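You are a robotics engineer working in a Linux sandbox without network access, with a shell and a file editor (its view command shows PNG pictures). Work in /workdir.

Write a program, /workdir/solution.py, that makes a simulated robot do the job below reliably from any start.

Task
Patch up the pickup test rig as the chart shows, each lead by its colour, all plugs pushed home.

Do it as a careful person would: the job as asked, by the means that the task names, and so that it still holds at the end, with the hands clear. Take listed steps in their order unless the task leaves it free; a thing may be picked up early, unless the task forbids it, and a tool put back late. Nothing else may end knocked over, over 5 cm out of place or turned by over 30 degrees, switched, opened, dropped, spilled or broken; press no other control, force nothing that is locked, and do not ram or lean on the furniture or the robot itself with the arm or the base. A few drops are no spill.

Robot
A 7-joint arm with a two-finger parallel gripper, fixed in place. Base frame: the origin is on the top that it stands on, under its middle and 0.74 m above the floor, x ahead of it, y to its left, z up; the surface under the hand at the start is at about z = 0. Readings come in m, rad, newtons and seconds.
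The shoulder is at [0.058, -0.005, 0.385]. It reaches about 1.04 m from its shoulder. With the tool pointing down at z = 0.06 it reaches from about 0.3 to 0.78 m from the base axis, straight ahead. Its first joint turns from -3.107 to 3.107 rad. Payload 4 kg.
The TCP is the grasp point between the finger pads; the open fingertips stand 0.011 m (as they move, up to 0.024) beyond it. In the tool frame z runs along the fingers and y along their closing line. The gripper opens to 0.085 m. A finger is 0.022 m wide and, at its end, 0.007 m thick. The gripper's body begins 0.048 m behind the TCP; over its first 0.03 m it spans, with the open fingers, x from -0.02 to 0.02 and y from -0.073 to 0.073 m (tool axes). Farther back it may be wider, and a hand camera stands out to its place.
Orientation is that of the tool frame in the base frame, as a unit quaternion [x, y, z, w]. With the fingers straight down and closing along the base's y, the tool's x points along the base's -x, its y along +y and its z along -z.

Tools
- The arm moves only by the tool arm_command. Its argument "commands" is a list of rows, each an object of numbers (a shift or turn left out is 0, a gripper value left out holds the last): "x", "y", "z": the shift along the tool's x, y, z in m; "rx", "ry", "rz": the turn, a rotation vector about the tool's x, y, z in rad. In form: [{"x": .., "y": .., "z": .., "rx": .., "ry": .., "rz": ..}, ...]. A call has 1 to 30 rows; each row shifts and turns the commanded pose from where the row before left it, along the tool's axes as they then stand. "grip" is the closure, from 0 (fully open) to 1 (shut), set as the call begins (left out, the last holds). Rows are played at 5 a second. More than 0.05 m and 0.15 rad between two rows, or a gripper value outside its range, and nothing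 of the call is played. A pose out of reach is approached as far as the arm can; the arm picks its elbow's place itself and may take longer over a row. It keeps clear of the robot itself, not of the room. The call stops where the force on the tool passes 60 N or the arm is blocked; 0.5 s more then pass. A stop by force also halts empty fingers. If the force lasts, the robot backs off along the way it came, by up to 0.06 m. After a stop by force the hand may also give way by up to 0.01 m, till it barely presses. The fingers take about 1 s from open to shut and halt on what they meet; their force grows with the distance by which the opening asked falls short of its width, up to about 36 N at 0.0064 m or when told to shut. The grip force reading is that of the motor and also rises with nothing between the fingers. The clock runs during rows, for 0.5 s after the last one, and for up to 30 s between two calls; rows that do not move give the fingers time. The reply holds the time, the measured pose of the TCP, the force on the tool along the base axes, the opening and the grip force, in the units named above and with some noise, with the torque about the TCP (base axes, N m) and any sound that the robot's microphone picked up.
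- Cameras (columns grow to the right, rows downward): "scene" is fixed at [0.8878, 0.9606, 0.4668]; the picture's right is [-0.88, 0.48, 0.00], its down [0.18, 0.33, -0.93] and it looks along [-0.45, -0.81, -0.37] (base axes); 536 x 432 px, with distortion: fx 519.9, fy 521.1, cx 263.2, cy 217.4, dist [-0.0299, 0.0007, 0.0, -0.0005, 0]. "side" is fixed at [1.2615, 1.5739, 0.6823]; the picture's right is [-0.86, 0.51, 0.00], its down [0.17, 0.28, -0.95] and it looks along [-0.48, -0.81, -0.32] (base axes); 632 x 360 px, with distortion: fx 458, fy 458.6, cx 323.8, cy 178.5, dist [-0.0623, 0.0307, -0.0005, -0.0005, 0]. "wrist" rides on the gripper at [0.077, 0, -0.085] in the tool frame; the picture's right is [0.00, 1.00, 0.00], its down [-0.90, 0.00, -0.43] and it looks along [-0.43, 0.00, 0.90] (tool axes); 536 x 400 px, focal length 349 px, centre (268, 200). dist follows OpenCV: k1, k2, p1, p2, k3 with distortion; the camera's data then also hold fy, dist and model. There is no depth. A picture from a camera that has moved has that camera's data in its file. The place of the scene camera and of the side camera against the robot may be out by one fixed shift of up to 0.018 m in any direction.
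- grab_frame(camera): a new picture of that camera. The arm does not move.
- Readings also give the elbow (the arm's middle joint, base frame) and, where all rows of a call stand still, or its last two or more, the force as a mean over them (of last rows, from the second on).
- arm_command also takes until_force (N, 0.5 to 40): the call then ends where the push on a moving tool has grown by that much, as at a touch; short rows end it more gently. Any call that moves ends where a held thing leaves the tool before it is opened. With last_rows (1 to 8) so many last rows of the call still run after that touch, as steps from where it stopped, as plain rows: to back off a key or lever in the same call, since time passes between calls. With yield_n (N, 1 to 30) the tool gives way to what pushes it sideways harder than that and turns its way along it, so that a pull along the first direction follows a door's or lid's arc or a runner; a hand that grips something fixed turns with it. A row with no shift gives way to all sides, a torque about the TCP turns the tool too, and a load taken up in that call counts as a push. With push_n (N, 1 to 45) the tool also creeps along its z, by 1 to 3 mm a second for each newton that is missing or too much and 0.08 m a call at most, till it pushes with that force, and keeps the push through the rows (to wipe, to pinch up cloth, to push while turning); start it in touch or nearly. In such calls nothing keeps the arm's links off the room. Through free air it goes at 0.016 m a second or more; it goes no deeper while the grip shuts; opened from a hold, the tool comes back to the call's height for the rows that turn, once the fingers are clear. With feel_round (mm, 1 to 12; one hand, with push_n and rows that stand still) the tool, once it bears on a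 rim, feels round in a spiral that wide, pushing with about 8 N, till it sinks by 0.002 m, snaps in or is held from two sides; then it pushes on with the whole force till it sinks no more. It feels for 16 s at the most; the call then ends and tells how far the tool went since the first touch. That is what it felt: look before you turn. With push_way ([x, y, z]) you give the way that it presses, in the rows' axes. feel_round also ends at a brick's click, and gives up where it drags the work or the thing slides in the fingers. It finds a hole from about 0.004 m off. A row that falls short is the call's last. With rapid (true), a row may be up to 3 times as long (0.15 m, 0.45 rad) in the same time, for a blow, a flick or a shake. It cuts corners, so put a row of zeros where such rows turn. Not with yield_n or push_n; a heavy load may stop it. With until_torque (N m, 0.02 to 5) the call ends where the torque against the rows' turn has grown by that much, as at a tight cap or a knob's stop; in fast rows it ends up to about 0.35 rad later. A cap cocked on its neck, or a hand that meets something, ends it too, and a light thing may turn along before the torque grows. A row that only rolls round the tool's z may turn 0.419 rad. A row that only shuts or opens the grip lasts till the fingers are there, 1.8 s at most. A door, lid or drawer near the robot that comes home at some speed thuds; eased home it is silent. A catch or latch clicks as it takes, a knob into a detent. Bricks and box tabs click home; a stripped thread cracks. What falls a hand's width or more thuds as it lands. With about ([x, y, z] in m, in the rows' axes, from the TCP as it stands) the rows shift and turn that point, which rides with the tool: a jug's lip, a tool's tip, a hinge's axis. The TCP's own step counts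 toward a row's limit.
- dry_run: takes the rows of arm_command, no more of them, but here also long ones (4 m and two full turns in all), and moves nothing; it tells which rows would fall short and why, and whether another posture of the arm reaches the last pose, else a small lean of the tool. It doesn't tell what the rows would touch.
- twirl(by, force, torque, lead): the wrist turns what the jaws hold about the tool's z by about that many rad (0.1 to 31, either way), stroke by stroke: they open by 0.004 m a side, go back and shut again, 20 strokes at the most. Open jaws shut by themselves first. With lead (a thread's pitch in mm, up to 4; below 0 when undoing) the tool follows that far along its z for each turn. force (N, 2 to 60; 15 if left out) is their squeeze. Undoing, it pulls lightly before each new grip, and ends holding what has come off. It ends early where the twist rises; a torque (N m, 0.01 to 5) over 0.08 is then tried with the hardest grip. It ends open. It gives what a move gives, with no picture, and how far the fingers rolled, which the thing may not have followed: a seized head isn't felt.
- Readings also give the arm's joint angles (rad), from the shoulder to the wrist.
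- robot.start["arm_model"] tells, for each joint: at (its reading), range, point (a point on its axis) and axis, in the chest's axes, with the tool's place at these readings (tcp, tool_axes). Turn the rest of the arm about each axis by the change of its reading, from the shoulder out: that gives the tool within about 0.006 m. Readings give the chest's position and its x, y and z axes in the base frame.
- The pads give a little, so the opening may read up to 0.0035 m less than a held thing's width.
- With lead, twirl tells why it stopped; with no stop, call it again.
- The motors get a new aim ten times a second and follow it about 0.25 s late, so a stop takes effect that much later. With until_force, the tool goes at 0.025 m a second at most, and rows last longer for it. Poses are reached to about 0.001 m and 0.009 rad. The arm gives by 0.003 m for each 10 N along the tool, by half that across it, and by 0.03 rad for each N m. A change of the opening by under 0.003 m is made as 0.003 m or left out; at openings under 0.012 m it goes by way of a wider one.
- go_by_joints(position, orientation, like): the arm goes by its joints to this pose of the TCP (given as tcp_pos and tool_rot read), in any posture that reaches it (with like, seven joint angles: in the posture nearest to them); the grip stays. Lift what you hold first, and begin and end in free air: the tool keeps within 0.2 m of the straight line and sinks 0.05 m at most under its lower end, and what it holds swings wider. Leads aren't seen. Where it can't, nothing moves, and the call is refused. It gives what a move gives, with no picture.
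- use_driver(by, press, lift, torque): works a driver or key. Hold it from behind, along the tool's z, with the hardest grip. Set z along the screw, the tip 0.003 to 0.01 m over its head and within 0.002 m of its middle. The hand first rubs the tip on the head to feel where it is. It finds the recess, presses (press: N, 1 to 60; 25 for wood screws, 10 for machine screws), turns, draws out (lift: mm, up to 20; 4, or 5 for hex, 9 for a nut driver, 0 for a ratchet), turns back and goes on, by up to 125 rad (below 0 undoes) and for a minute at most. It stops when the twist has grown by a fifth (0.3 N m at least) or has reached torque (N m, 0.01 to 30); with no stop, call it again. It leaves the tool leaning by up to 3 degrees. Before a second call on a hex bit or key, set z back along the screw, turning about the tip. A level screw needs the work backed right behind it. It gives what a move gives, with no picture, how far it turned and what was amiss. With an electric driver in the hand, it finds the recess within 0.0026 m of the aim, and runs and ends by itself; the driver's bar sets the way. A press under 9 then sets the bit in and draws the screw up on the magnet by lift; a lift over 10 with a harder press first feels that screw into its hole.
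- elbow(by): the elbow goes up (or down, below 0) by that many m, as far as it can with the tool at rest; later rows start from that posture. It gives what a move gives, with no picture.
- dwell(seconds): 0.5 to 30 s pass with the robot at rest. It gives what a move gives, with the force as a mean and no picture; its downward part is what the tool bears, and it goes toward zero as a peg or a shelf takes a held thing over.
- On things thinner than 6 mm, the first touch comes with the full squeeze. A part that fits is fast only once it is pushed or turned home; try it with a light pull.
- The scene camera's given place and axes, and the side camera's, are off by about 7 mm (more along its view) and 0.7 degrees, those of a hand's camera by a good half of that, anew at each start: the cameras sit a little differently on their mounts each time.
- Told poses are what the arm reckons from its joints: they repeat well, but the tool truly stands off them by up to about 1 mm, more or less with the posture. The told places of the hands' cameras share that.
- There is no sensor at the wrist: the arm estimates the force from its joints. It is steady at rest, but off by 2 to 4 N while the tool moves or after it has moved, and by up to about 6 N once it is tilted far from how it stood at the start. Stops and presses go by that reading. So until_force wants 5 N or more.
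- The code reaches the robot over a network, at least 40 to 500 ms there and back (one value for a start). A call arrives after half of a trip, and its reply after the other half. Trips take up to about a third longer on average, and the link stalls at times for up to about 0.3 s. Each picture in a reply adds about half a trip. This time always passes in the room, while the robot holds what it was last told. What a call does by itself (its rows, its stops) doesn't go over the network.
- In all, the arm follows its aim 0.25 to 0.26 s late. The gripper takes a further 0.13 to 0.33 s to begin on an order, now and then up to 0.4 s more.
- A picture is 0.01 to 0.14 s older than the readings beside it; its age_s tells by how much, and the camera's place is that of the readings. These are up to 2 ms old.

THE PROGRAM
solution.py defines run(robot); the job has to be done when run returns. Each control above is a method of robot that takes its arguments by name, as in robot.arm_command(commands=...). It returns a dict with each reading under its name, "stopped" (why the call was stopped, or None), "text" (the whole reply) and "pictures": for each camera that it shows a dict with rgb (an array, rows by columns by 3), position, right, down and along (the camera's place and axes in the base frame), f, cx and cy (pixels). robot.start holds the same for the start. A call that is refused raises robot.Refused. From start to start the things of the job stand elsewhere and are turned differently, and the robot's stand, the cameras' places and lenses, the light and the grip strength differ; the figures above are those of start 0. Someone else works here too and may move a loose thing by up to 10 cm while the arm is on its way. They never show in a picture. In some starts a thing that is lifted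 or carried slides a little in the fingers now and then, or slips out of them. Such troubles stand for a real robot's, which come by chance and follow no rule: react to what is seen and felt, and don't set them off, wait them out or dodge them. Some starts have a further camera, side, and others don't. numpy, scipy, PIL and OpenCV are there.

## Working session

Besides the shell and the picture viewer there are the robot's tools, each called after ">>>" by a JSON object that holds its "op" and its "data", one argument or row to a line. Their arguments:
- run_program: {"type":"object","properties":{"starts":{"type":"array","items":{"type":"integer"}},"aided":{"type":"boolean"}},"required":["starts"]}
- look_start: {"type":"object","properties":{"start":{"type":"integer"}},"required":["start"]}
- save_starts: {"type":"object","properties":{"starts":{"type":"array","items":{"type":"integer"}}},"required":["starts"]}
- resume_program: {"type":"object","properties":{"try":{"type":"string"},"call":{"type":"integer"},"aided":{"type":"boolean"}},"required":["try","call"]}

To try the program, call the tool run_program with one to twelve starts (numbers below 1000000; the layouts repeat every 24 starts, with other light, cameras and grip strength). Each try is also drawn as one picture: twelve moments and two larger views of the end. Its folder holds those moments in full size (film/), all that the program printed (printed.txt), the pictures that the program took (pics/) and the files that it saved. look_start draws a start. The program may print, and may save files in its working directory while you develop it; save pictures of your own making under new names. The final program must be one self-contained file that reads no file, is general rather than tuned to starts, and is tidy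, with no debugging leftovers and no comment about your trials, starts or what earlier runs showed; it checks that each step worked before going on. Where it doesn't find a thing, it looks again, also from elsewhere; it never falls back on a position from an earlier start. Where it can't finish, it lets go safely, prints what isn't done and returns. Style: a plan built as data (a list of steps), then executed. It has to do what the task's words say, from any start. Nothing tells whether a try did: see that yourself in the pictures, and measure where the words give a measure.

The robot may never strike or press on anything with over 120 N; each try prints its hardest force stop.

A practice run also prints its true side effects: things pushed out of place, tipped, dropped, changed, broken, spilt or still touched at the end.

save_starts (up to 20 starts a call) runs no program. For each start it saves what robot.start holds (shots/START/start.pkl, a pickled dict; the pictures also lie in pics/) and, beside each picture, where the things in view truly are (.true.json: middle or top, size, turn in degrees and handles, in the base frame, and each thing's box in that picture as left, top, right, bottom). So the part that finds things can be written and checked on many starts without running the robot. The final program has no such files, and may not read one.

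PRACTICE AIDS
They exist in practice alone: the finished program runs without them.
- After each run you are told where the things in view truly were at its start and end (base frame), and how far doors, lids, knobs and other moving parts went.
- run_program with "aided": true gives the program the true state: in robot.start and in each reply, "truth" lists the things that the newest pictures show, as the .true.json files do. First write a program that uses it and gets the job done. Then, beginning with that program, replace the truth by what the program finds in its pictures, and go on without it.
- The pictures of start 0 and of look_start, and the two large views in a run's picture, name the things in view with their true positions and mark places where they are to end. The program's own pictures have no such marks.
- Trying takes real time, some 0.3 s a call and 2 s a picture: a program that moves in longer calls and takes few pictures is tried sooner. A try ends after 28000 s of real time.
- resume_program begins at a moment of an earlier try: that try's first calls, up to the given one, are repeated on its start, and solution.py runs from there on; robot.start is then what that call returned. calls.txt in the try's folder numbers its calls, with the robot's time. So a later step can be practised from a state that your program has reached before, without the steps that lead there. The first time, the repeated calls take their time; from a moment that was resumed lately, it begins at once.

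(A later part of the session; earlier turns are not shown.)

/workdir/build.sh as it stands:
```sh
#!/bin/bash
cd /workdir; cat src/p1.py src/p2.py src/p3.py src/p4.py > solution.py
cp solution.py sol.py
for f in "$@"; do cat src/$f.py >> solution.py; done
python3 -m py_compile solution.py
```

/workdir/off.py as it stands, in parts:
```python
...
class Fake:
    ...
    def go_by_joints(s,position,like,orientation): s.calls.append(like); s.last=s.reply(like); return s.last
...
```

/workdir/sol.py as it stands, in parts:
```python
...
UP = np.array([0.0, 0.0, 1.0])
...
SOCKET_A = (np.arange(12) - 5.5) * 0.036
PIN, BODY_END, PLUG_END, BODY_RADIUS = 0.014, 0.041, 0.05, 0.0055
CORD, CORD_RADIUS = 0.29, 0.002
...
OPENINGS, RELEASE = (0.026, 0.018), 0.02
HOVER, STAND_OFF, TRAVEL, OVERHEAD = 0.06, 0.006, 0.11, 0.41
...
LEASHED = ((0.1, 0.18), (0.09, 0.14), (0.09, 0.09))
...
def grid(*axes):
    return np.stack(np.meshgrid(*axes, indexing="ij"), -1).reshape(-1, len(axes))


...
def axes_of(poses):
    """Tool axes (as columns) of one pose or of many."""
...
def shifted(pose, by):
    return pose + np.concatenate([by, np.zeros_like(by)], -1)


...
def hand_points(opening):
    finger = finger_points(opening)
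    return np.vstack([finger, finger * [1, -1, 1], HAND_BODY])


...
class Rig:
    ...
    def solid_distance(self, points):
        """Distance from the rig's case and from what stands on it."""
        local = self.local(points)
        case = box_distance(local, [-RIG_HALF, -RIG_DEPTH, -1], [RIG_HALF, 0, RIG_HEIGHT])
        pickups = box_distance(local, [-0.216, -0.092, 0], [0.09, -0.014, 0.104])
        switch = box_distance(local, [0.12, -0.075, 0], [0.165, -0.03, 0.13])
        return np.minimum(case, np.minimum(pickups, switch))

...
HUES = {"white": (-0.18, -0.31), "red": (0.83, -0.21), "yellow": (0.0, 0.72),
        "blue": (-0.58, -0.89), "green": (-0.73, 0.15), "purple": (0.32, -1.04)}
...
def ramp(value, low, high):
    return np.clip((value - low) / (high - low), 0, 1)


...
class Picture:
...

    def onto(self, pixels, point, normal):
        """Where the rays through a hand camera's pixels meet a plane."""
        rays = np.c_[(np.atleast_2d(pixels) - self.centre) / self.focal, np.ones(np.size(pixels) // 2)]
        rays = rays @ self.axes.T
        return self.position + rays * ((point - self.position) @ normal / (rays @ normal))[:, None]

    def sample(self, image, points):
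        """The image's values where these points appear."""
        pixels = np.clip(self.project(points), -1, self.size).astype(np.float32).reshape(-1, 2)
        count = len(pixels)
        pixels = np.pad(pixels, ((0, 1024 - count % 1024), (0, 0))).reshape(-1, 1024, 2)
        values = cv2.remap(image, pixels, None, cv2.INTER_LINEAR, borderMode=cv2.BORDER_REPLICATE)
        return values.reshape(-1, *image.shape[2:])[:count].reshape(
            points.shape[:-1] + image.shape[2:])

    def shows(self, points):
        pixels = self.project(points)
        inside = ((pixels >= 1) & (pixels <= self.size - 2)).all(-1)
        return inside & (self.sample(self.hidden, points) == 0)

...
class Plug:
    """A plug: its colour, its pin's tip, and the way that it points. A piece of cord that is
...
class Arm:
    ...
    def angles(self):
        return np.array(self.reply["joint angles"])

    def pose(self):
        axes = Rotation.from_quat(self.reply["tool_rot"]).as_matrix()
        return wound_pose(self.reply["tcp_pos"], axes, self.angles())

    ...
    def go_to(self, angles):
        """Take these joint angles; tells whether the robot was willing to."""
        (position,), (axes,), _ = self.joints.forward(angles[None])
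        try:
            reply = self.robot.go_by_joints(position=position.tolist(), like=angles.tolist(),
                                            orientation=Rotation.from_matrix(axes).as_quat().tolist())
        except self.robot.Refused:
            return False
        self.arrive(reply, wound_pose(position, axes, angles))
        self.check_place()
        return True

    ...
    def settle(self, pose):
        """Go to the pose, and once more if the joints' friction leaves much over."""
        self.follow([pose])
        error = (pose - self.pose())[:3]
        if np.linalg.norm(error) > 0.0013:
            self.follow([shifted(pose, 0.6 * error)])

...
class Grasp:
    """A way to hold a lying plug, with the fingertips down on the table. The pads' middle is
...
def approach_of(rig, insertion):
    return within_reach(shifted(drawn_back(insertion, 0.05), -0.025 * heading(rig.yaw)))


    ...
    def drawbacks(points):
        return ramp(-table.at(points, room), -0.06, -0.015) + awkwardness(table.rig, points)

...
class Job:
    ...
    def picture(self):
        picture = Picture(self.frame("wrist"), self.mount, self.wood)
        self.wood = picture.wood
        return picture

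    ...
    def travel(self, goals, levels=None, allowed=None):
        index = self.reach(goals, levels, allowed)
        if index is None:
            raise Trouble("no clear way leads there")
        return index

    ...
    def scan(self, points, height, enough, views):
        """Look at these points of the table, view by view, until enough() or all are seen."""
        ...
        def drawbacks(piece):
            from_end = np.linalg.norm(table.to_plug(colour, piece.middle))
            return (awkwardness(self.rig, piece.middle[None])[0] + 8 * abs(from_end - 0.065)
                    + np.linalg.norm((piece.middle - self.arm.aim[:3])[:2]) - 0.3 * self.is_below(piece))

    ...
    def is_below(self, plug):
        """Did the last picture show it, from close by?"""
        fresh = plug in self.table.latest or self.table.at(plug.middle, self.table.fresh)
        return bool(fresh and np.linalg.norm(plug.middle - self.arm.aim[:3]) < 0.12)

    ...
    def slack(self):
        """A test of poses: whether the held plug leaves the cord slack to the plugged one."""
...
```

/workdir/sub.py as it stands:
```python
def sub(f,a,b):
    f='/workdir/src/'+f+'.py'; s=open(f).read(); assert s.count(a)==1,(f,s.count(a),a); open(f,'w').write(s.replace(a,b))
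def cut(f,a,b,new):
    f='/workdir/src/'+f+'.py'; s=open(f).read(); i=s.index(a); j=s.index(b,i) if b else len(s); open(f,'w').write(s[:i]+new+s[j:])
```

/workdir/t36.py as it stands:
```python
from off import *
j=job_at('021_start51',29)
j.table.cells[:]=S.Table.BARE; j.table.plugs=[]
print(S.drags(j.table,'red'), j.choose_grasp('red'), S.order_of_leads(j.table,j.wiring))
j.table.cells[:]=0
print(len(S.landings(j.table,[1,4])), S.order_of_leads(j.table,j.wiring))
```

```bash
cd /workdir && python3 - <<'E'
from sub import *
cut('p2','    def onto(self','    def sample(self','')
E
for f in p1 p2 p3 p4; do awk -v f=$f 'length>100{print f":"NR": "$0; getline; print "      + "$0}' src/$f.py; done
```

```text
p2:111:                 share = ramp(-hue.sum(-1), 0.22, 0.42) * ramp(-light, 0.0, 0.2) * ramp(light, -1.4, -1.0)
      +             elif name == "black":
p2:189:     slate = sum(picture.shows(tops) * picture.sample(cv2.blur(picture.colour("slate"), (7, 7)), tops)
      +                 for picture in pictures)
p2:192:                        for top in tops[np.argsort(-slate)[:600]] for yaw in np.arange(48) * np.pi / 24])
      +     steps = [np.array([s, s, 4 * s]) for s in (0.008, 0.004, 0.002, 0.001)]
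p2:283:     share = sum(picture.sample(picture.colour(colour), points) for colour in HUES if colour != "white")
      +     lines = along[(share * picture.shows(points)).mean(0) > 0.15]
p2:420:             steps[:, 0] = np.minimum(np.abs(steps[:, 0]), 3 * np.maximum(steps[:, 1:] @ tint[1:], 0))
      +         found.append((shifts[(steps @ tint).argmax()], (steps @ tint).max()))
p2:529:                     pieces.append(Plug(colour, near.mean(0) + way * (PIN + BODY_END) / 2, way, CORD_RADIUS))
      +         return pieces
p2:560:         spots = self.rig.world(grid(np.arange(-0.56, 0.57, 0.02), np.arange(-0.12, 0.41, 0.02), [0]))
      +         spots = spots[self.rig.distance(spots + 0.005 * UP) > 0.01]
p3:81:                                 np.clip(first, low + 0.2, high - 0.2), slopes, (low, high), max_nfev=60)
      +             self.solved[tuple(pose)] = fit.x if np.abs(fit.fun[:6]).max() < 0.5 else None
p3:150:                                             orientation=Rotation.from_matrix(axes).as_quat().tolist())
      +         except self.robot.Refused:
p3:207:         rise, drop = (shifted(pose, UP * lift * (lift > 0.015)) for pose, lift in zip((start, end), lifts))
      +         stops = []
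p3:256:         scores.append(framed.all(1) * sizes * (1 - abs(swing) / 2) * (rig.local(tried[:, :3])[:, 1] > -0.1))
      +     return best_views(rig, np.vstack(poses), np.concatenate(scores), start)
p3:288:         self.cost = 1.5 * (1 - self.hold) + 0.5 * abs(roll) + 0.3 * abs(tilt) + 0.3 * (opening < 0.02)
      + 
p3:349:     tilts = (0.0, 0.09, 0.17, 0.26, 0.35, 0.44, 0.52, 0.62, -0.09, -0.17, -0.26, -0.35, -0.44, -0.52)
      +     for tilt, back, flipped in itertools.product(tilts, (0.028, 0.031, 0.034, 0.037, 0.041), (0, 1)):
p3:387:     for yaw, lean, spin in grid(np.arange(12) * np.pi / 6, [0, 0.2, 0.4, 0.6], np.arange(4) * np.pi / 2):
      +         axes, way = hand_axes(yaw, -lean) @ turn(z=spin), heading(yaw)
p3:439:                 + 0.4 * np.isin(table.at(track), waiting).any() + 0.2 * angle ** 2 + np.mean(swings))
      +         if solid > 0.03:
p3:471:         cost = base + 0.1 * abs(swing) + 3 * drawbacks(spots + 0.06 * way) * (grasp.plug.radius < BODY_RADIUS)
      +         usable = (reach_margin(tried) > 0.005) & (np.abs(twist_of(tried) + np.pi) < np.pi)
p3:488:         near = np.exp(-((a - SOCKET_A[wiring[first]].mean()) / 0.18) ** 2 - (d / 0.3) ** 2) * (d > 0)
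      +         return near.sum() / (1 + len(near)) + 0.6 * table.lies_over(later, first)
p4:159:         if colour in self.spots and self.scan(table.spots(self.spots[colour], 0.13), 0.36, found, 2):
      +             return True
p4:161:         spots = table.spots() if socket is None else table.spots(self.rig.socket(socket), CORD + 0.12)
      +         return self.scan(spots, 0.47, found, views=5) or self.scan(spots, 0.3, found, views=9)
p4:170:                 gaps = np.array([np.linalg.norm(grasp.plug.middle - spot) for spot in self.failures])
      +                 grasp.cost += 2 * np.sum(gaps < 0.025) - 0.4 * self.is_below(grasp.plug)
p4:177:                     + np.linalg.norm((piece.middle - self.arm.aim[:3])[:2]) - 0.3 * self.is_below(piece))
      + 
p4:204:             if self.is_below(grasp.plug) and np.linalg.norm(off[:3]) < 0.025 and np.linalg.norm(off[3:]) < 0.35:
      +                 grasp.pose[3] = arm.aim[3] + wrap(grasp.pose[3] - arm.aim[3])
p4:279:             grasp = Grasp(Plug(rig.filled[socket], UP * (BODY_RADIUS + past), way), tilt, 0.0, 0.034, RELEASE)
      +             options += [(cost + abs(tilt - 0.12) - 60 * past, grasp, shifted(pose, (PIN - out) * way))
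p4:288:         gap = rig.solid_distance(hand_points(arm.opening) @ axes_of(pose).T + pose[:3]).min() - 0.0015
      +         arm.follow([shifted(pose, gap * way + 0.035 * UP)])
p4:361:         index = self.lay((rig.socket(socket, PLUG_END) * [1, 1, 0] + TOUCH_DOWN * way, approach_of(rig, end))
      +                          for _, socket, way, end in options)
p4:392:         return socket, ends[self.travel([approach_of(rig, end) for end in ends], LEASHED, self.slack())]
      + 
p4:446:             arm.settle(shifted(pose, offsets[(catch @ chance).argmax()] @ rig.axes - STAND_OFF * way))
      +             arm.heard = ""
```

```bash
cd /workdir && ./build.sh && cp sol.py tmp/before.py && python3 - <<'E'
from sub import *
sub('p2','''                share = ramp(-hue.sum(-1), 0.22, 0.42) * ramp(-light, 0.0, 0.2) * ramp(light, -1.4, -1.0)
''','''                share = (ramp(-hue.sum(-1), 0.22, 0.42) * ramp(-light, 0.0, 0.2)
                         * ramp(light, -1.4, -1.0))
''')
sub('p2','''    slate = sum(picture.shows(tops) * picture.sample(cv2.blur(picture.colour("slate"), (7, 7)), tops)
''','''    slate = sum(picture.shows(tops)
                * picture.sample(cv2.blur(picture.colour("slate"), (7, 7)), tops)
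''')
sub('p2','''                       for top in tops[np.argsort(-slate)[:600]] for yaw in np.arange(48) * np.pi / 24])
''','''                       for top in tops[np.argsort(-slate)[:600]]
                       for yaw in np.arange(48) * np.pi / 24])
''')
sub('p2','''points) for colour in HUES if colour != "white")
''','''points)
                for colour in HUES if colour != "white")
''')
sub('p2','''np.minimum(np.abs(steps[:, 0]), 3 * np.maximum''','''np.minimum(np.abs(steps[:, 0]),
                                     3 * np.maximum''')
sub('p2','''/ 2, way, CORD_RADIUS))''','''/ 2,
                                       way, CORD_RADIUS))''')
sub('p2','''grid(np.arange(-0.56, 0.57, 0.02), np.arange(-0.12''','''grid(np.arange(-0.56, 0.57, 0.02),
                                    np.arange(-0.12''')
sub('p3','''slopes, (low, high), max_nfev=60)''','''slopes, (low, high),
                                max_nfev=60)''')
sub('p3','''go_by_joints(position=position.tolist(), like=angles.tolist(),
                                            orientation''','''go_by_joints(
                position=position.tolist(), like=angles.tolist(),
                orientation''')
sub('p3','''(lift > 0.015)) for pose''','''(lift > 0.015))
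                      for pose''')
sub('p3','''(1 - abs(swing) / 2) * (rig''','''(1 - abs(swing) / 2)
                      * (rig''')
sub('p3','''self.cost = 1.5 * (1 - self.hold) + 0.5 * abs(roll) + 0.3 * abs(tilt) + 0.3 * (opening < 0.02)''','''self.cost = (1.5 * (1 - self.hold) + 0.5 * abs(roll) + 0.3 * abs(tilt)
                     + 0.3 * (opening < 0.02))''')
sub('p3','''0.52, 0.62, -0.09''','''0.52, 0.62,
             -0.09''')
sub('p3','''[0, 0.2, 0.4, 0.6], np.arange(4)''','''[0, 0.2, 0.4, 0.6],
                                np.arange(4)''')
sub('p3','''0.2 * angle ** 2 + np.mean(swings))''','''0.2 * angle ** 2
                + np.mean(swings))''')
sub('p3','''cost = base + 0.1 * abs(swing) + 3 * drawbacks(spots + 0.06 * way) * (grasp.plug.radius < BODY_RADIUS)''','''cost = (base + 0.1 * abs(swing)
                + 3 * drawbacks(spots + 0.06 * way) * (grasp.plug.radius < BODY_RADIUS))''')
sub('p3','''near = np.exp(-((a - SOCKET_A[wiring[first]].mean()) / 0.18) ** 2 - (d / 0.3) ** 2) * (d > 0)''','''aside = a - SOCKET_A[wiring[first]].mean()
        near = np.exp(-(aside / 0.18) ** 2 - (d / 0.3) ** 2) * (d > 0)''')
sub('p4','''        if colour in self.spots and self.scan(table.spots(self.spots[colour], 0.13), 0.36, found, 2):
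            return True
        spots = table.spots() if socket is None else table.spots(self.rig.socket(socket), CORD + 0.12)
''','''        left = self.spots.get(colour)
        if left is not None and self.scan(table.spots(left, 0.13), 0.36, found, views=2):
            return True
        spots = table.spots(None if socket is None else self.rig.socket(socket), CORD + 0.12)
''')
sub('p4','''np.array([np.linalg.norm(grasp.plug.middle - spot) for spot in self.failures])''','''np.array([np.linalg.norm(grasp.plug.middle - spot)
                                 for spot in self.failures])''')
sub('p4','''[:2]) - 0.3 * self.is_below(piece))''','''[:2])
                    - 0.3 * self.is_below(piece))''')
sub('p4','''            if self.is_below(grasp.plug) and np.linalg.norm(off[:3]) < 0.025 and np.linalg.norm(off[3:]) < 0.35:
''','''            if (self.is_below(grasp.plug) and np.linalg.norm(off[:3]) < 0.025
                    and np.linalg.norm(off[3:]) < 0.35):
''')
sub('p4','''            grasp = Grasp(Plug(rig.filled[socket], UP * (BODY_RADIUS + past), way), tilt, 0.0, 0.034, RELEASE)
            options += [(cost + abs(tilt - 0.12) - 60 * past, grasp, shifted(pose, (PIN - out) * way))
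''','''            plug = Plug(rig.filled[socket], UP * (BODY_RADIUS + past), way)
            grasp = Grasp(plug, tilt, 0.0, 0.034, RELEASE)
            options += [(cost + abs(tilt - 0.12) - 60 * past, grasp,
                         shifted(pose, (PIN - out) * way))
''')
sub('p4','''        gap = rig.solid_distance(hand_points(arm.opening) @ axes_of(pose).T + pose[:3]).min() - 0.0015
''','''        hand = hand_points(arm.opening) @ axes_of(pose).T + pose[:3]
        gap = rig.solid_distance(hand).min() - 0.0015
''')
sub('p4','''TOUCH_DOWN * way, approach_of(rig, end))
                         for _, socket, way, end in options)''','''TOUCH_DOWN * way,
                          approach_of(rig, end)) for _, socket, way, end in options)''')
sub('p4','''        return socket, ends[self.travel([approach_of(rig, end) for end in ends], LEASHED, self.slack())]
''','''        index = self.travel([approach_of(rig, end) for end in ends], LEASHED, self.slack())
        return socket, ends[index]
''')
sub('p4','''            arm.settle(shifted(pose, offsets[(catch @ chance).argmax()] @ rig.axes - STAND_OFF * way))
''','''            offset = offsets[(catch @ chance).argmax()] @ rig.axes
            arm.settle(shifted(pose, offset - STAND_OFF * way))
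''')
E
./build.sh; awk 'length>100{print NR": "$0}' sol.py; python3 - <<'E'
import ast,difflib
a,b=(ast.unparse(ast.parse(open(f).read())).splitlines() for f in ('/workdir/tmp/before.py','/workdir/sol.py'))
for l in difflib.unified_diff(a,b,lineterm='',n=0):
    if not l.startswith('@@'): print(l[:170])
E
./build.sh dev
```

```text
1206:     for tilt, back, flipped in itertools.product(tilts, (0.028, 0.031, 0.034, 0.037, 0.041), (0, 1)):
--- 
+++ 
-        near = np.exp(-((a - SOCKET_A[wiring[first]].mean()) / 0.18) ** 2 - (d / 0.3) ** 2) * (d > 0)
+        aside = a - SOCKET_A[wiring[first]].mean()
+        near = np.exp(-(aside / 0.18) ** 2 - (d / 0.3) ** 2) * (d > 0)
-        if colour in self.spots and self.scan(table.spots(self.spots[colour], 0.13), 0.36, found, 2):
+        left = self.spots.get(colour)
+        if left is not None and self.scan(table.spots(left, 0.13), 0.36, found, views=2):
-        spots = table.spots() if socket is None else table.spots(self.rig.socket(socket), CORD + 0.12)
+        spots = table.spots(None if socket is None else self.rig.socket(socket), CORD + 0.12)
-            grasp = Grasp(Plug(rig.filled[socket], UP * (BODY_RADIUS + past), way), tilt, 0.0, 0.034, RELEASE)
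+            plug = Plug(rig.filled[socket], UP * (BODY_RADIUS + past), way)
+            grasp = Grasp(plug, tilt, 0.0, 0.034, RELEASE)
-        gap = rig.solid_distance(hand_points(arm.opening) @ axes_of(pose).T + pose[:3]).min() - 0.0015
+        hand = hand_points(arm.opening) @ axes_of(pose).T + pose[:3]
+        gap = rig.solid_distance(hand).min() - 0.0015
-        return (socket, ends[self.travel([approach_of(rig, end) for end in ends], LEASHED, self.slack())])
+        index = self.travel([approach_of(rig, end) for end in ends], LEASHED, self.slack())
+        return (socket, ends[index])
-            arm.settle(shifted(pose, offsets[(catch @ chance).argmax()] @ rig.axes - STAND_OFF * way))
+            offset = offsets[(catch @ chance).argmax()] @ rig.axes
+            arm.settle(shifted(pose, offset - STAND_OFF * way))
```

```bash
cd /workdir && python3 - <<'E'
from sub import *
sub('p3','''    for tilt, back, flipped in itertools.product(tilts, (0.028, 0.031, 0.034, 0.037, 0.041), (0, 1)):
''','''    backs = (0.028, 0.031, 0.034, 0.037, 0.041)
    for tilt, back, flipped in itertools.product(tilts, backs, (0, 1)):
''')
E
./build.sh dev; python3 t36.py
```

```text
[] None ('white', 'red', 'yellow', 'blue', 'green', 'purple')
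57 ('white', 'red', 'yellow', 'blue', 'green', 'purple')
```

>>> {"op": "run_program", "data": {
  "starts": [120,127,133,134,135,136,137,139,140,141,142,143]
}}

```text
start 120: the program ran to its end; ended at 850 s after 368 calls; force stops 0; side effects: none; picture: runs/022_start120/film.png
truly, at the start (base frame, m): white patch lead middle [0.512, 0.418, 0.003]; white plug middle [0.45, 0.343, 0.006], turned 175.0 degrees; white plug middle [0.485, 0.324, 0.006], turned -155.0 degrees; red patch lead middle [0.22, 0.036, 0.003]; red plug middle [0.266, 0.121, 0.006], turned -146.0 degrees; red plug middle [0.297, 0.095, 0.006], turned 158.0 degrees; yellow patch lead middle [0.608, 0.386, 0.003]; yellow plug middle [0.542, 0.315, 0.006], turned -160.0 degrees; yellow plug middle [0.576, 0.295, 0.006], turned 178.0 degrees; blue patch lead middle [0.259, -0.016, 0.003]; blue plug middle [0.338, 0.04, 0.006], turned 134.0 degrees; blue plug middle [0.354, 0.003, 0.006], turned -80.0 degrees; green patch lead middle [0.862, 0.344, 0.003]; green plug middle [0.776, 0.299, 0.006], turned 153.0 degrees; green plug middle [0.802, 0.268, 0.006], turned -177.0 degrees; purple patch lead middle [0.262, -0.222, 0.003]
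truly, at the end (base frame, m): white patch lead middle [0.565, 0.288, 0.022]; white plug middle [0.649, 0.246, 0.042], turned 43.0 degrees; white plug middle [0.598, 0.195, 0.042], turned -134.0 degrees; red patch lead middle [0.53, 0.25, 0.023]; red plug middle [0.547, 0.144, 0.042], turned 49.0 degrees; red plug middle [0.624, 0.221, 0.042], turned 57.0 degrees; yellow patch lead middle [0.453, 0.162, 0.02]; yellow plug middle [0.445, 0.042, 0.042], turned 46.0 degrees; yellow plug middle [0.573, 0.17, 0.042], turned -102.0 degrees; blue patch lead middle [0.412, 0.129, 0.019]; blue plug middle [0.522, 0.119, 0.042], turned 46.0 degrees; blue plug middle [0.42, 0.017, 0.042], turned -141.0 degrees; green patch lead middle [0.386, 0.081, 0.026]; green plug middle [0.496, 0.093, 0.042], turned -136.0 degrees; green plug middle [0.394, -0.009, 0.042], turned -132.0 degrees; purple patch lead middle [0.358, 0.061, 0.023]
All leads are plugged in.

start 127: the program ran to its end; ended at 1133 s after 498 calls; force stops 0; side effects: none; picture: runs/022_start127/film.png
truly, at the start (base frame, m): white patch lead middle [0.194, 0.149, 0.003]; white plug middle [0.159, 0.058, 0.006], turned -143.0 degrees; white plug middle [0.198, 0.052, 0.006], turned -128.0 degrees; red patch lead middle [0.149, -0.392, 0.003]; red plug middle [0.167, -0.297, 0.006], turned -160.0 degrees; yellow patch lead middle [0.259, 0.123, 0.003]; yellow plug middle [0.27, 0.026, 0.006], turned -83.0 degrees; yellow plug middle [0.308, 0.039, 0.006], turned -129.0 degrees; blue patch lead middle [0.266, -0.366, 0.003]; blue plug middle [0.243, -0.271, 0.006], turned -160.0 degrees; blue plug middle [0.283, -0.27, 0.006], turned -9.0 degrees; green patch lead middle [0.273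, 0.238, 0.003]; green plug middle [0.26, 0.142, 0.006], turned 139.0 degrees; green plug middle [0.3, 0.144, 0.006], turned -79.0 degrees; purple patch lead middle [0.378, -0.52, 0.003]; purple plug middle [0.341, -0.431, 0.006], turned -92.0 degrees
truly, at the end (base frame, m): white patch lead middle [0.263, 0.072, 0.033]; white plug middle [0.335, 0.011, 0.042], turned -89.0 degrees; white plug middle [0.335, 0.083, 0.042], turned 89.0 degrees; red patch lead middle [0.265, -0.011, 0.033]; red plug middle [0.335, 0.047, 0.042], turned 92.0 degrees; red plug middle [0.335, -0.061, 0.042], turned 90.0 degrees; yellow patch lead middle [0.27, -0.131, 0.03]; yellow plug middle [0.335, -0.205, 0.042], turned -90.0 degrees; yellow plug middle [0.335, -0.025, 0.042], turned 89.0 degrees; blue patch lead middle [0.262, -0.155, 0.02]; blue plug middle [0.335, -0.241, 0.042], turned -99.0 degrees; blue plug middle [0.335, -0.097, 0.042], turned -91.0 degrees; green patch lead middle [0.307, -0.204, 0.043]; green plug middle [0.335, -0.133, 0.042], turned 86.0 degrees; green plug middle [0.335, -0.277, 0.042], turned 91.0 degrees; purple patch lead middle [0.26, -0.23, 0.02]
plug_in green 1 - something lies in the fingers' way
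All leads are plugged in.

start 133: the program ran to its end; ended at 988 s after 454 calls; force stops 0; side effects: none; picture: runs/022_start133/film.png
truly, at the start (base frame, m): white patch lead middle [0.21, 0.244, 0.003]; white plug middle [0.139, 0.179, 0.006], turned 154.0 degrees; white plug middle [0.171, 0.156, 0.006], turned -48.0 degrees; red patch lead middle [0.177, -0.364, 0.003]; red plug middle [0.134, -0.277, 0.006], turned -61.0 degrees; red plug middle [0.173, -0.268, 0.006], turned -147.0 degrees; yellow patch lead middle [0.262, 0.272, 0.004]; yellow plug middle [0.242, 0.173, 0.006], turned 176.0 degrees; yellow plug middle [0.287, 0.18, 0.005], turned -179.0 degrees; blue patch lead middle [0.25, -0.335, 0.003]; blue plug middle [0.225, -0.241, 0.006], turned -159.0 degrees; blue plug middle [0.265, -0.239, 0.006], turned -7.0 degrees; green patch lead middle [0.426, 0.369, 0.003]; green plug middle [0.393, 0.278, 0.006], turned -165.0 degrees; green plug middle [0.433, 0.273, 0.006], turned -135.0 degrees; purple patch lead middle [0.415, -0.421, 0.003]
truly, at the end (base frame, m): white patch lead middle [0.259, 0.123, 0.04]; white plug middle [0.335, 0.111, 0.042], turned -90.0 degrees; white plug middle [0.335, 0.183, 0.042], turned -90.0 degrees; red patch lead middle [0.246, 0.099, 0.026]; red plug middle [0.335, 0.147, 0.042], turned 88.0 degrees; red plug middle [0.335, 0.039, 0.042], turned -92.0 degrees; yellow patch lead middle [0.266, -0.003, 0.022]; yellow plug middle [0.335, -0.105, 0.042], turned -92.0 degrees; yellow plug middle [0.335, 0.075, 0.042], turned -89.0 degrees; blue patch lead middle [0.262, -0.055, 0.021]; blue plug middle [0.335, -0.141, 0.042], turned 115.0 degrees; blue plug middle [0.335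, 0.003, 0.042], turned -96.0 degrees; green patch lead middle [0.25, -0.105, 0.021]; green plug middle [0.335, -0.177, 0.042], turned -87.0 degrees; green plug middle [0.335, -0.033, 0.042], turned -85.0 degrees; purple patch lead middle [0.261, -0.128, 0.02]
plug_in yellow 2 - no clear way leads there
All leads are plugged in.

start 134: the program ran to its end; ended at 973 s after 397 calls; force stops 0; side effects: none; picture: runs/022_start134/film.png
truly, at the start (base frame, m): white patch lead middle [0.153, 0.207, 0.003]; white plug middle [0.153, 0.11, 0.006], turned -145.0 degrees; white plug middle [0.192, 0.118, 0.006], turned -115.0 degrees; red patch lead middle [0.201, -0.324, 0.004]; red plug middle [0.162, -0.236, 0.005], turned 11.0 degrees; red plug middle [0.201, -0.228, 0.005], turned 10.0 degrees; yellow patch lead middle [0.255, 0.28, 0.003]; yellow plug middle [0.211, 0.194, 0.006], turned -54.0 degrees; yellow plug middle [0.248, 0.183, 0.006], turned -174.0 degrees; blue patch lead middle [0.241, -0.363, 0.003]; blue plug middle [0.244, -0.266, 0.006], turned 83.0 degrees; blue plug middle [0.282, -0.275, 0.006], turned -20.0 degrees; green patch lead middle [0.279, 0.346, 0.004]; green plug middle [0.256, 0.25, 0.005], turned 174.0 degrees; green plug middle [0.295, 0.252, 0.005], turned 179.0 degrees; purple patch lead middle [0.365, -0.419, 0.003]
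truly, at the end (base frame, m): white patch lead middle [0.248, 0.151, 0.02]; white plug middle [0.335, 0.111, 0.042], turned 91.0 degrees; white plug middle [0.335, 0.183, 0.042], turned -97.0 degrees; red patch lead middle [0.246, 0.095, 0.022]; red plug middle [0.335, 0.147, 0.042], turned 96.0 degrees; red plug middle [0.335, 0.039, 0.042], turned -90.0 degrees; yellow patch lead middle [0.27, -0.02, 0.031]; yellow plug middle [0.335, -0.105, 0.042], turned -91.0 degrees; yellow plug middle [0.335, 0.075, 0.042], turned -87.0 degrees; blue patch lead middle [0.251, -0.072, 0.02]; blue plug middle [0.335, 0.003, 0.042], turned -93.0 degrees; blue plug middle [0.335, -0.141, 0.042], turned 101.0 degrees; green patch lead middle [0.269, -0.091, 0.02]; green plug middle [0.335, -0.033, 0.042], turned 88.0 degrees; green plug middle [0.335, -0.177, 0.042], turned -89.0 degrees; purple patch lead middle [0.264, -0.125, 0.026]
plug_in white 1 - the plug is not in the fingers as it should be
All leads are plugged in.

start 135: the program ran to its end; ended at 714 s after 352 calls; force stops 0; side effects: none; picture: runs/022_start135/film.png
truly, at the start (base frame, m): white patch lead middle [0.822, 0.291, 0.003]; white plug middle [0.725, 0.284, 0.006], turned 131.0 degrees; white plug middle [0.736, 0.245, 0.006], turned -85.0 degrees; red patch lead middle [0.228, 0.183, 0.003]; red plug middle [0.306, 0.24, 0.006], turned 174.0 degrees; red plug middle [0.322, 0.204, 0.006], turned 146.0 degrees; yellow patch lead middle [0.691, 0.211, 0.002]; yellow plug middle [0.592, 0.202, 0.006], turned 124.0 degrees; yellow plug middle [0.611, 0.167, 0.006], turned 165.0 degrees; blue patch lead middle [0.158, 0.351, 0.003]; blue plug middle [0.254, 0.342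, 0.006], turned 91.0 degrees; blue plug middle [0.243, 0.304, 0.006], turned -118.0 degrees; green patch lead middle [0.835, 0.099, 0.003]; green plug middle [0.738, 0.095, 0.006], turned 128.0 degrees; green plug middle [0.748, 0.056, 0.006], turned 158.0 degrees; purple patch lead middle [0.135, 0.156, 0.003]
truly, at the end (base frame, m): white patch lead middle [0.599, 0.205, 0.021]; white plug middle [0.561, 0.115, 0.042], turned 5.0 degrees; white plug middle [0.633, 0.115, 0.042], turned 178.0 degrees; red patch lead middle [0.544, 0.203, 0.021]; red plug middle [0.597, 0.115, 0.042], turned -174.0 degrees; red plug middle [0.489, 0.115, 0.042], turned 179.0 degrees; yellow patch lead middle [0.446, 0.183, 0.019]; yellow plug middle [0.525, 0.115, 0.042], turned 180.0 degrees; yellow plug middle [0.345, 0.115, 0.042], turned -172.0 degrees; blue patch lead middle [0.37, 0.191, 0.02]; blue plug middle [0.309, 0.115, 0.042], turned 3.0 degrees; blue plug middle [0.453, 0.115, 0.042], turned -165.0 degrees; green patch lead middle [0.338, 0.197, 0.025]; green plug middle [0.417, 0.115, 0.042], turned -174.0 degrees; green plug middle [0.273, 0.115, 0.042], turned -175.0 degrees; purple patch lead middle [0.312, 0.199, 0.02]
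All leads are plugged in.

start 136: the program ran to its end; ended at 816 s after 382 calls; force stops 0; side effects: none; picture: runs/022_start136/film.png
truly, at the start (base frame, m): white patch lead middle [0.472, 0.485, 0.003]; white plug middle [0.403, 0.416, 0.006], turned 170.0 degrees; white plug middle [0.436, 0.394, 0.006], turned -160.0 degrees; red patch lead middle [0.18, 0.137, 0.003]; red plug middle [0.202, 0.231, 0.006], turned -100.0 degrees; red plug middle [0.238, 0.214, 0.006], turned 174.0 degrees; yellow patch lead middle [0.651, 0.407, 0.003]; yellow plug middle [0.556, 0.383, 0.006], turned 167.0 degrees; yellow plug middle [0.574, 0.347, 0.006], turned 146.0 degrees; blue patch lead middle [0.289, -0.069, 0.002]; blue plug middle [0.286, 0.027, 0.006], turned 179.0 degrees; blue plug middle [0.326, 0.022, 0.006], turned -12.0 degrees; green patch lead middle [0.752, 0.41, 0.003]; green plug middle [0.695, 0.332, 0.006], turned 179.0 degrees; green plug middle [0.731, 0.316, 0.006], turned -151.0 degrees; purple patch lead middle [0.221, -0.169, 0.003]
truly, at the end (base frame, m): white patch lead middle [0.562, 0.286, 0.021]; white plug middle [0.598, 0.195, 0.042], turned 43.0 degrees; white plug middle [0.649, 0.246, 0.042], turned -101.0 degrees; red patch lead middle [0.521, 0.243, 0.024]; red plug middle [0.547, 0.144, 0.042], turned 45.0 degrees; red plug middle [0.624, 0.221, 0.042], turned -134.0 degrees; yellow patch lead middle [0.462, 0.154, 0.017]; yellow plug middle [0.573, 0.17, 0.042], turned -126.0 degrees; yellow plug middle [0.445, 0.042, 0.042], turned -98.0 degrees; blue patch lead middle [0.41, 0.116, 0.019]; blue plug middle [0.42, 0.017, 0.042], turned 48.0 degrees; blue plug middle [0.522, 0.119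, 0.042], turned 47.0 degrees; green patch lead middle [0.394, 0.095, 0.023]; green plug middle [0.496, 0.093, 0.042], turned -130.0 degrees; green plug middle [0.394, -0.009, 0.042], turned -135.0 degrees; purple patch lead middle [0.361, 0.077, 0.021]
All leads are plugged in.

start 137: the program ran to its end; ended at 856 s after 389 calls; force stops 0; side effects: none; picture: runs/022_start137/film.png
truly, at the start (base frame, m): white patch lead middle [0.679, 0.462, 0.003]; white plug middle [0.583, 0.458, 0.006], turned 127.0 degrees; white plug middle [0.592, 0.419, 0.006], turned 151.0 degrees; red patch lead middle [0.185, 0.1, 0.003]; red plug middle [0.235, 0.182, 0.006], turned -119.0 degrees; red plug middle [0.264, 0.155, 0.006], turned 155.0 degrees; yellow patch lead middle [0.71, 0.403, 0.003]; yellow plug middle [0.621, 0.364, 0.006], turned 176.0 degrees; yellow plug middle [0.645, 0.332, 0.006], turned 159.0 degrees; blue patch lead middle [0.209, -0.066, 0.003]; blue plug middle [0.262, 0.015, 0.006], turned 153.0 degrees; blue plug middle [0.29, -0.013, 0.006], turned -56.0 degrees; green patch lead middle [0.81, 0.385, 0.003]; green plug middle [0.73, 0.33, 0.006], turned 160.0 degrees; green plug middle [0.759, 0.303, 0.006], turned -170.0 degrees; purple patch lead middle [0.237, -0.161, 0.003]
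truly, at the end (base frame, m): white patch lead middle [0.562, 0.286, 0.02]; white plug middle [0.598, 0.195, 0.042], turned 44.0 degrees; white plug middle [0.649, 0.246, 0.042], turned 20.0 degrees; red patch lead middle [0.524, 0.247, 0.023]; red plug middle [0.624, 0.22, 0.042], turned -142.0 degrees; red plug middle [0.547, 0.144, 0.042], turned -142.0 degrees; yellow patch lead middle [0.465, 0.154, 0.018]; yellow plug middle [0.573, 0.17, 0.042], turned 36.0 degrees; yellow plug middle [0.445, 0.042, 0.042], turned -129.0 degrees; blue patch lead middle [0.419, 0.117, 0.017]; blue plug middle [0.42, 0.017, 0.042], turned 55.0 degrees; blue plug middle [0.522, 0.119, 0.042], turned 44.0 degrees; green patch lead middle [0.396, 0.085, 0.026]; green plug middle [0.496, 0.093, 0.042], turned 32.0 degrees; green plug middle [0.395, -0.009, 0.042], turned -132.0 degrees; purple patch lead middle [0.364, 0.071, 0.02]
locate_rig - the rig was not found
plug_in blue 1 - the plug has turned too far in the fingers
All leads are plugged in.

start 139: the program ran to its end; ended at 1283 s after 558 calls; force stops 0; side effects: none; picture: runs/022_start139/film.png
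truly, at the start (base frame, m): white patch lead middle [0.253, 0.259, 0.009]; white plug middle [0.267, 0.166, 0.005], turned -164.0 degrees; white plug middle [0.306, 0.176, 0.006], turned -164.0 degrees; red patch lead middle [0.332, -0.203, 0.002]; red plug middle [0.278, -0.127, 0.006], turned -12.0 degrees; red plug middle [0.312, -0.106, 0.006], turned -143.0 degrees; yellow patch lead middle [0.302, 0.344, 0.003]; yellow plug middle [0.231, 0.277, 0.006], turned 156.0 degrees; yellow plug middle [0.264, 0.255, 0.006], turned 168.0 degrees; blue patch lead middle [0.185, -0.224, 0.003]; blue plug middle [0.215, -0.132, 0.006], turned -17.0 degrees; green patch lead middle [0.446, 0.447, 0.003]; green plug middle [0.412, 0.357, 0.006], turned -166.0 degrees; green plug middle [0.451, 0.35, 0.006], turned -136.0 degrees; purple patch lead middle [0.473, -0.334, 0.003]; art brush middle [0.62, 0.607, 0.126], turned -72.0 degrees
truly, at the end (base frame, m): white patch lead middle [0.248, 0.188, 0.03]; white plug middle [0.335, 0.161, 0.042], turned -90.0 degrees; white plug middle [0.335, 0.233, 0.042], turned -90.0 degrees; red patch lead middle [0.249, 0.155, 0.026]; red plug middle [0.335, 0.197, 0.042], turned 89.0 degrees; red plug middle [0.335, 0.089, 0.042], turned -90.0 degrees; yellow patch lead middle [0.263, 0.034, 0.028]; yellow plug middle [0.335, 0.125, 0.042], turned -59.0 degrees; yellow plug middle [0.335, -0.055, 0.042], turned 88.0 degrees; blue patch lead middle [0.267, -0.012, 0.026]; blue plug middle [0.335, 0.053, 0.042], turned 102.0 degrees; blue plug middle [0.335, -0.091, 0.042], turned -91.0 degrees; green patch lead middle [0.262, -0.072, 0.023]; green plug middle [0.335, -0.127, 0.042], turned 62.0 degrees; green plug middle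 [0.335, 0.017, 0.042], turned 90.0 degrees; purple patch lead middle [0.252, -0.081, 0.028]
plug_in red 1 - there is no place to lay the lead
All leads are plugged in.

start 140: the program ran to its end; ended at 936 s after 415 calls; force stops 0; side effects: none; picture: runs/022_start140/film.png
truly, at the start (base frame, m): white patch lead middle [0.615, 0.327, 0.003]; white plug middle [0.524, 0.295, 0.006], turned 146.0 degrees; white plug middle [0.544, 0.261, 0.006], turned 162.0 degrees; red patch lead middle [0.336, -0.105, 0.003]; red plug middle [0.358, -0.011, 0.006], turned -130.0 degrees; red plug middle [0.394, -0.028, 0.006], turned 174.0 degrees; yellow patch lead middle [0.633, 0.256, 0.003]; yellow plug middle [0.571, 0.181, 0.006], turned -160.0 degrees; yellow plug middle [0.607, 0.163, 0.006], turned -169.0 degrees; blue patch lead middle [0.224, -0.163, 0.003]; blue plug middle [0.259, -0.072, 0.006], turned 168.0 degrees; blue plug middle [0.293, -0.094, 0.006], turned -46.0 degrees; green patch lead middle [0.773, 0.308, 0.003]; green plug middle [0.705, 0.239, 0.006], turned 171.0 degrees; green plug middle [0.739, 0.217, 0.006], turned -159.0 degrees; purple patch lead middle [0.219, -0.263, 0.003]
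truly, at the end (base frame, m): white patch lead middle [0.559, 0.213, 0.025]; white plug middle [0.649, 0.175, 0.042], turned -137.0 degrees; white plug middle [0.598, 0.124, 0.042], turned -138.0 degrees; red patch lead middle [0.524, 0.176, 0.023]; red plug middle [0.624, 0.15, 0.042], turned -136.0 degrees; red plug middle [0.547, 0.073, 0.042], turned -141.0 degrees; yellow patch lead middle [0.469, 0.082, 0.017]; yellow plug middle [0.573, 0.099, 0.042], turned -129.0 degrees; yellow plug middle [0.445, -0.028, 0.042], turned -125.0 degrees; blue patch lead middle [0.41, 0.043, 0.02]; blue plug middle [0.42, -0.054, 0.042], turned 51.0 degrees; blue plug middle [0.522, 0.048, 0.042], turned -136.0 degrees; green patch lead middle [0.413, 0.01, 0.032]; green plug middle [0.496, 0.023, 0.042], turned 32.0 degrees; green plug middle [0.394, -0.079, 0.042], turned -138.0 degrees; purple patch lead middle [0.37, 0.001, 0.023]
plug_in white 1 - something lies in the fingers' way
All leads are plugged in.

start 141: the program ran to its end; ended at 911 s after 380 calls; force stops 0; side effects: none; picture: runs/022_start141/film.png
truly, at the start (base frame, m): white patch lead middle [0.54, 0.429, 0.003]; white plug middle [0.447, 0.403, 0.006], turned 140.0 degrees; white plug middle [0.465, 0.367, 0.006], turned 171.0 degrees; red patch lead middle [0.164, 0.125, 0.003]; red plug middle [0.21, 0.21, 0.006], turned -115.0 degrees; red plug middle [0.24, 0.184, 0.006], turned 158.0 degrees; yellow patch lead middle [0.636, 0.373, 0.003]; yellow plug middle [0.556, 0.317, 0.006], turned -172.0 degrees; yellow plug middle [0.585, 0.29, 0.006], turned 166.0 degrees; blue patch lead middle [0.199, -0.005, 0.003]; blue plug middle [0.283, 0.043, 0.006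], turned 126.0 degrees; blue plug middle [0.295, 0.005, 0.006], turned -83.0 degrees; green patch lead middle [0.824, 0.363, 0.003]; green plug middle [0.778, 0.278, 0.006], turned -174.0 degrees; green plug middle [0.816, 0.267, 0.006], turned -143.0 degrees; purple patch lead middle [0.277, -0.236, 0.003]
truly, at the end (base frame, m): white patch lead middle [0.563, 0.287, 0.02]; white plug middle [0.598, 0.195, 0.042], turned 45.0 degrees; white plug middle [0.649, 0.246, 0.042], turned 43.0 degrees; red patch lead middle [0.52, 0.241, 0.024]; red plug middle [0.547, 0.144, 0.042], turned 45.0 degrees; red plug middle [0.624, 0.22, 0.042], turned 53.0 degrees; yellow patch lead middle [0.464, 0.153, 0.016]; yellow plug middle [0.573, 0.17, 0.042], turned -128.0 degrees; yellow plug middle [0.445, 0.042, 0.042], turned -129.0 degrees; blue patch lead middle [0.448, 0.109, 0.023]; blue plug middle [0.42, 0.017, 0.042], turned 41.0 degrees; blue plug middle [0.522, 0.119, 0.042], turned 52.0 degrees; green patch lead middle [0.383, 0.083, 0.023]; green plug middle [0.496, 0.093, 0.042], turned -134.0 degrees; green plug middle [0.394, -0.009, 0.042], turned -128.0 degrees; purple patch lead middle [0.362, 0.077, 0.019]
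All leads are plugged in.

start 142: the program ran to its end; ended at 867 s after 364 calls; force stops 0; side effects: none; picture: runs/022_start142/film.png
truly, at the start (base frame, m): white patch lead middle [0.545, 0.427, 0.003]; white plug middle [0.461, 0.38, 0.006], turned 155.0 degrees; white plug middle [0.487, 0.35, 0.006], turned -175.0 degrees; red patch lead middle [0.196, 0.113, 0.003]; red plug middle [0.274, 0.171, 0.006], turned -140.0 degrees; red plug middle [0.291, 0.135, 0.006], turned 134.0 degrees; yellow patch lead middle [0.663, 0.354, 0.003]; yellow plug middle [0.584, 0.298, 0.006], turned -172.0 degrees; yellow plug middle [0.614, 0.271, 0.006], turned 167.0 degrees; blue patch lead middle [0.288, -0.015, 0.003]; blue plug middle [0.321, 0.077, 0.006], turned 166.0 degrees; blue plug middle [0.355, 0.056, 0.006], turned -42.0 degrees; green patch lead middle [0.83, 0.354, 0.003]; green plug middle [0.74, 0.319, 0.006], turned 146.0 degrees; green plug middle [0.762, 0.286, 0.006], turned 176.0 degrees; purple patch lead middle [0.262, -0.235, 0.003]
truly, at the end (base frame, m): white patch lead middle [0.567, 0.287, 0.019]; white plug middle [0.649, 0.246, 0.042], turned -123.0 degrees; white plug middle [0.598, 0.195, 0.042], turned -135.0 degrees; red patch lead middle [0.525, 0.246, 0.02]; red plug middle [0.624, 0.22, 0.042], turned -140.0 degrees; red plug middle [0.547, 0.144, 0.042], turned -147.0 degrees; yellow patch lead middle [0.468, 0.155, 0.018]; yellow plug middle [0.573, 0.17, 0.042], turned -125.0 degrees; yellow plug middle [0.445, 0.042, 0.042], turned 3.0 degrees; blue patch lead middle [0.412, 0.128, 0.019]; blue plug middle [0.522, 0.119, 0.042], turned -139.0 degrees; blue plug middle [0.42, 0.017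, 0.042], turned -139.0 degrees; green patch lead middle [0.416, 0.082, 0.028]; green plug middle [0.496, 0.093, 0.042], turned -127.0 degrees; green plug middle [0.394, -0.009, 0.042], turned -133.0 degrees; purple patch lead middle [0.362, 0.079, 0.021]
All leads are plugged in.

start 143: the program ran to its end; ended at 842 s after 375 calls; force stops 0; side effects: none; picture: runs/022_start143/film.png
truly, at the start (base frame, m): white patch lead middle [0.313, -0.048, 0.002]; white plug middle [0.272, -0.093, 0.006], turned 114.0 degrees; white plug middle [0.283, -0.131, 0.006], turned -87.0 degrees; red patch lead middle [0.0, -0.357, 0.003]; red plug middle [0.009, -0.261, 0.006], turned 177.0 degrees; red plug middle [0.047, -0.273, 0.006], turned -120.0 degrees; yellow patch lead middle [0.381, 0.069, 0.003]; yellow plug middle [0.331, -0.015, 0.006], turned 165.0 degrees; yellow plug middle [0.369, -0.028, 0.006], turned -113.0 degrees; blue patch lead middle [-0.025, -0.416, 0.004]; blue plug middle [0.045, -0.349, 0.006], turned -53.0 degrees; blue plug middle [0.067, -0.382, 0.005], turned -59.0 degrees; green patch lead middle [0.531, 0.046, 0.003]; green plug middle [0.456, -0.014, 0.006], turned 164.0 degrees; green plug middle [0.487, -0.04, 0.006], turned -166.0 degrees; purple patch lead middle [-0.05, -0.52, 0.003]
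truly, at the end (base frame, m): white patch lead middle [0.306, -0.122, 0.018]; white plug middle [0.366, -0.107, 0.042], turned -66.0 degrees; white plug middle [0.315, -0.158, 0.042], turned -110.0 degrees; red patch lead middle [0.242, -0.107, 0.02]; red plug middle [0.341, -0.133, 0.042], turned 47.0 degrees; red plug middle [0.264, -0.209, 0.042], turned -144.0 degrees; yellow patch lead middle [0.196, -0.226, 0.016]; yellow plug middle [0.29, -0.184, 0.042], turned -126.0 degrees; yellow plug middle [0.163, -0.311, 0.042], turned 39.0 degrees; blue patch lead middle [0.148, -0.232, 0.018]; blue plug middle [0.137, -0.337, 0.042], turned -139.0 degrees; blue plug middle [0.239, -0.235, 0.042], turned -139.0 degrees; green patch lead middle [0.102, -0.251, 0.022]; green plug middle [0.112, -0.362, 0.042], turned 41.0 degrees; green plug middle [0.214, -0.26, 0.042], turned -127.0 degrees; purple patch lead middle [0.102, -0.304, 0.031]
All leads are plugged in.
```

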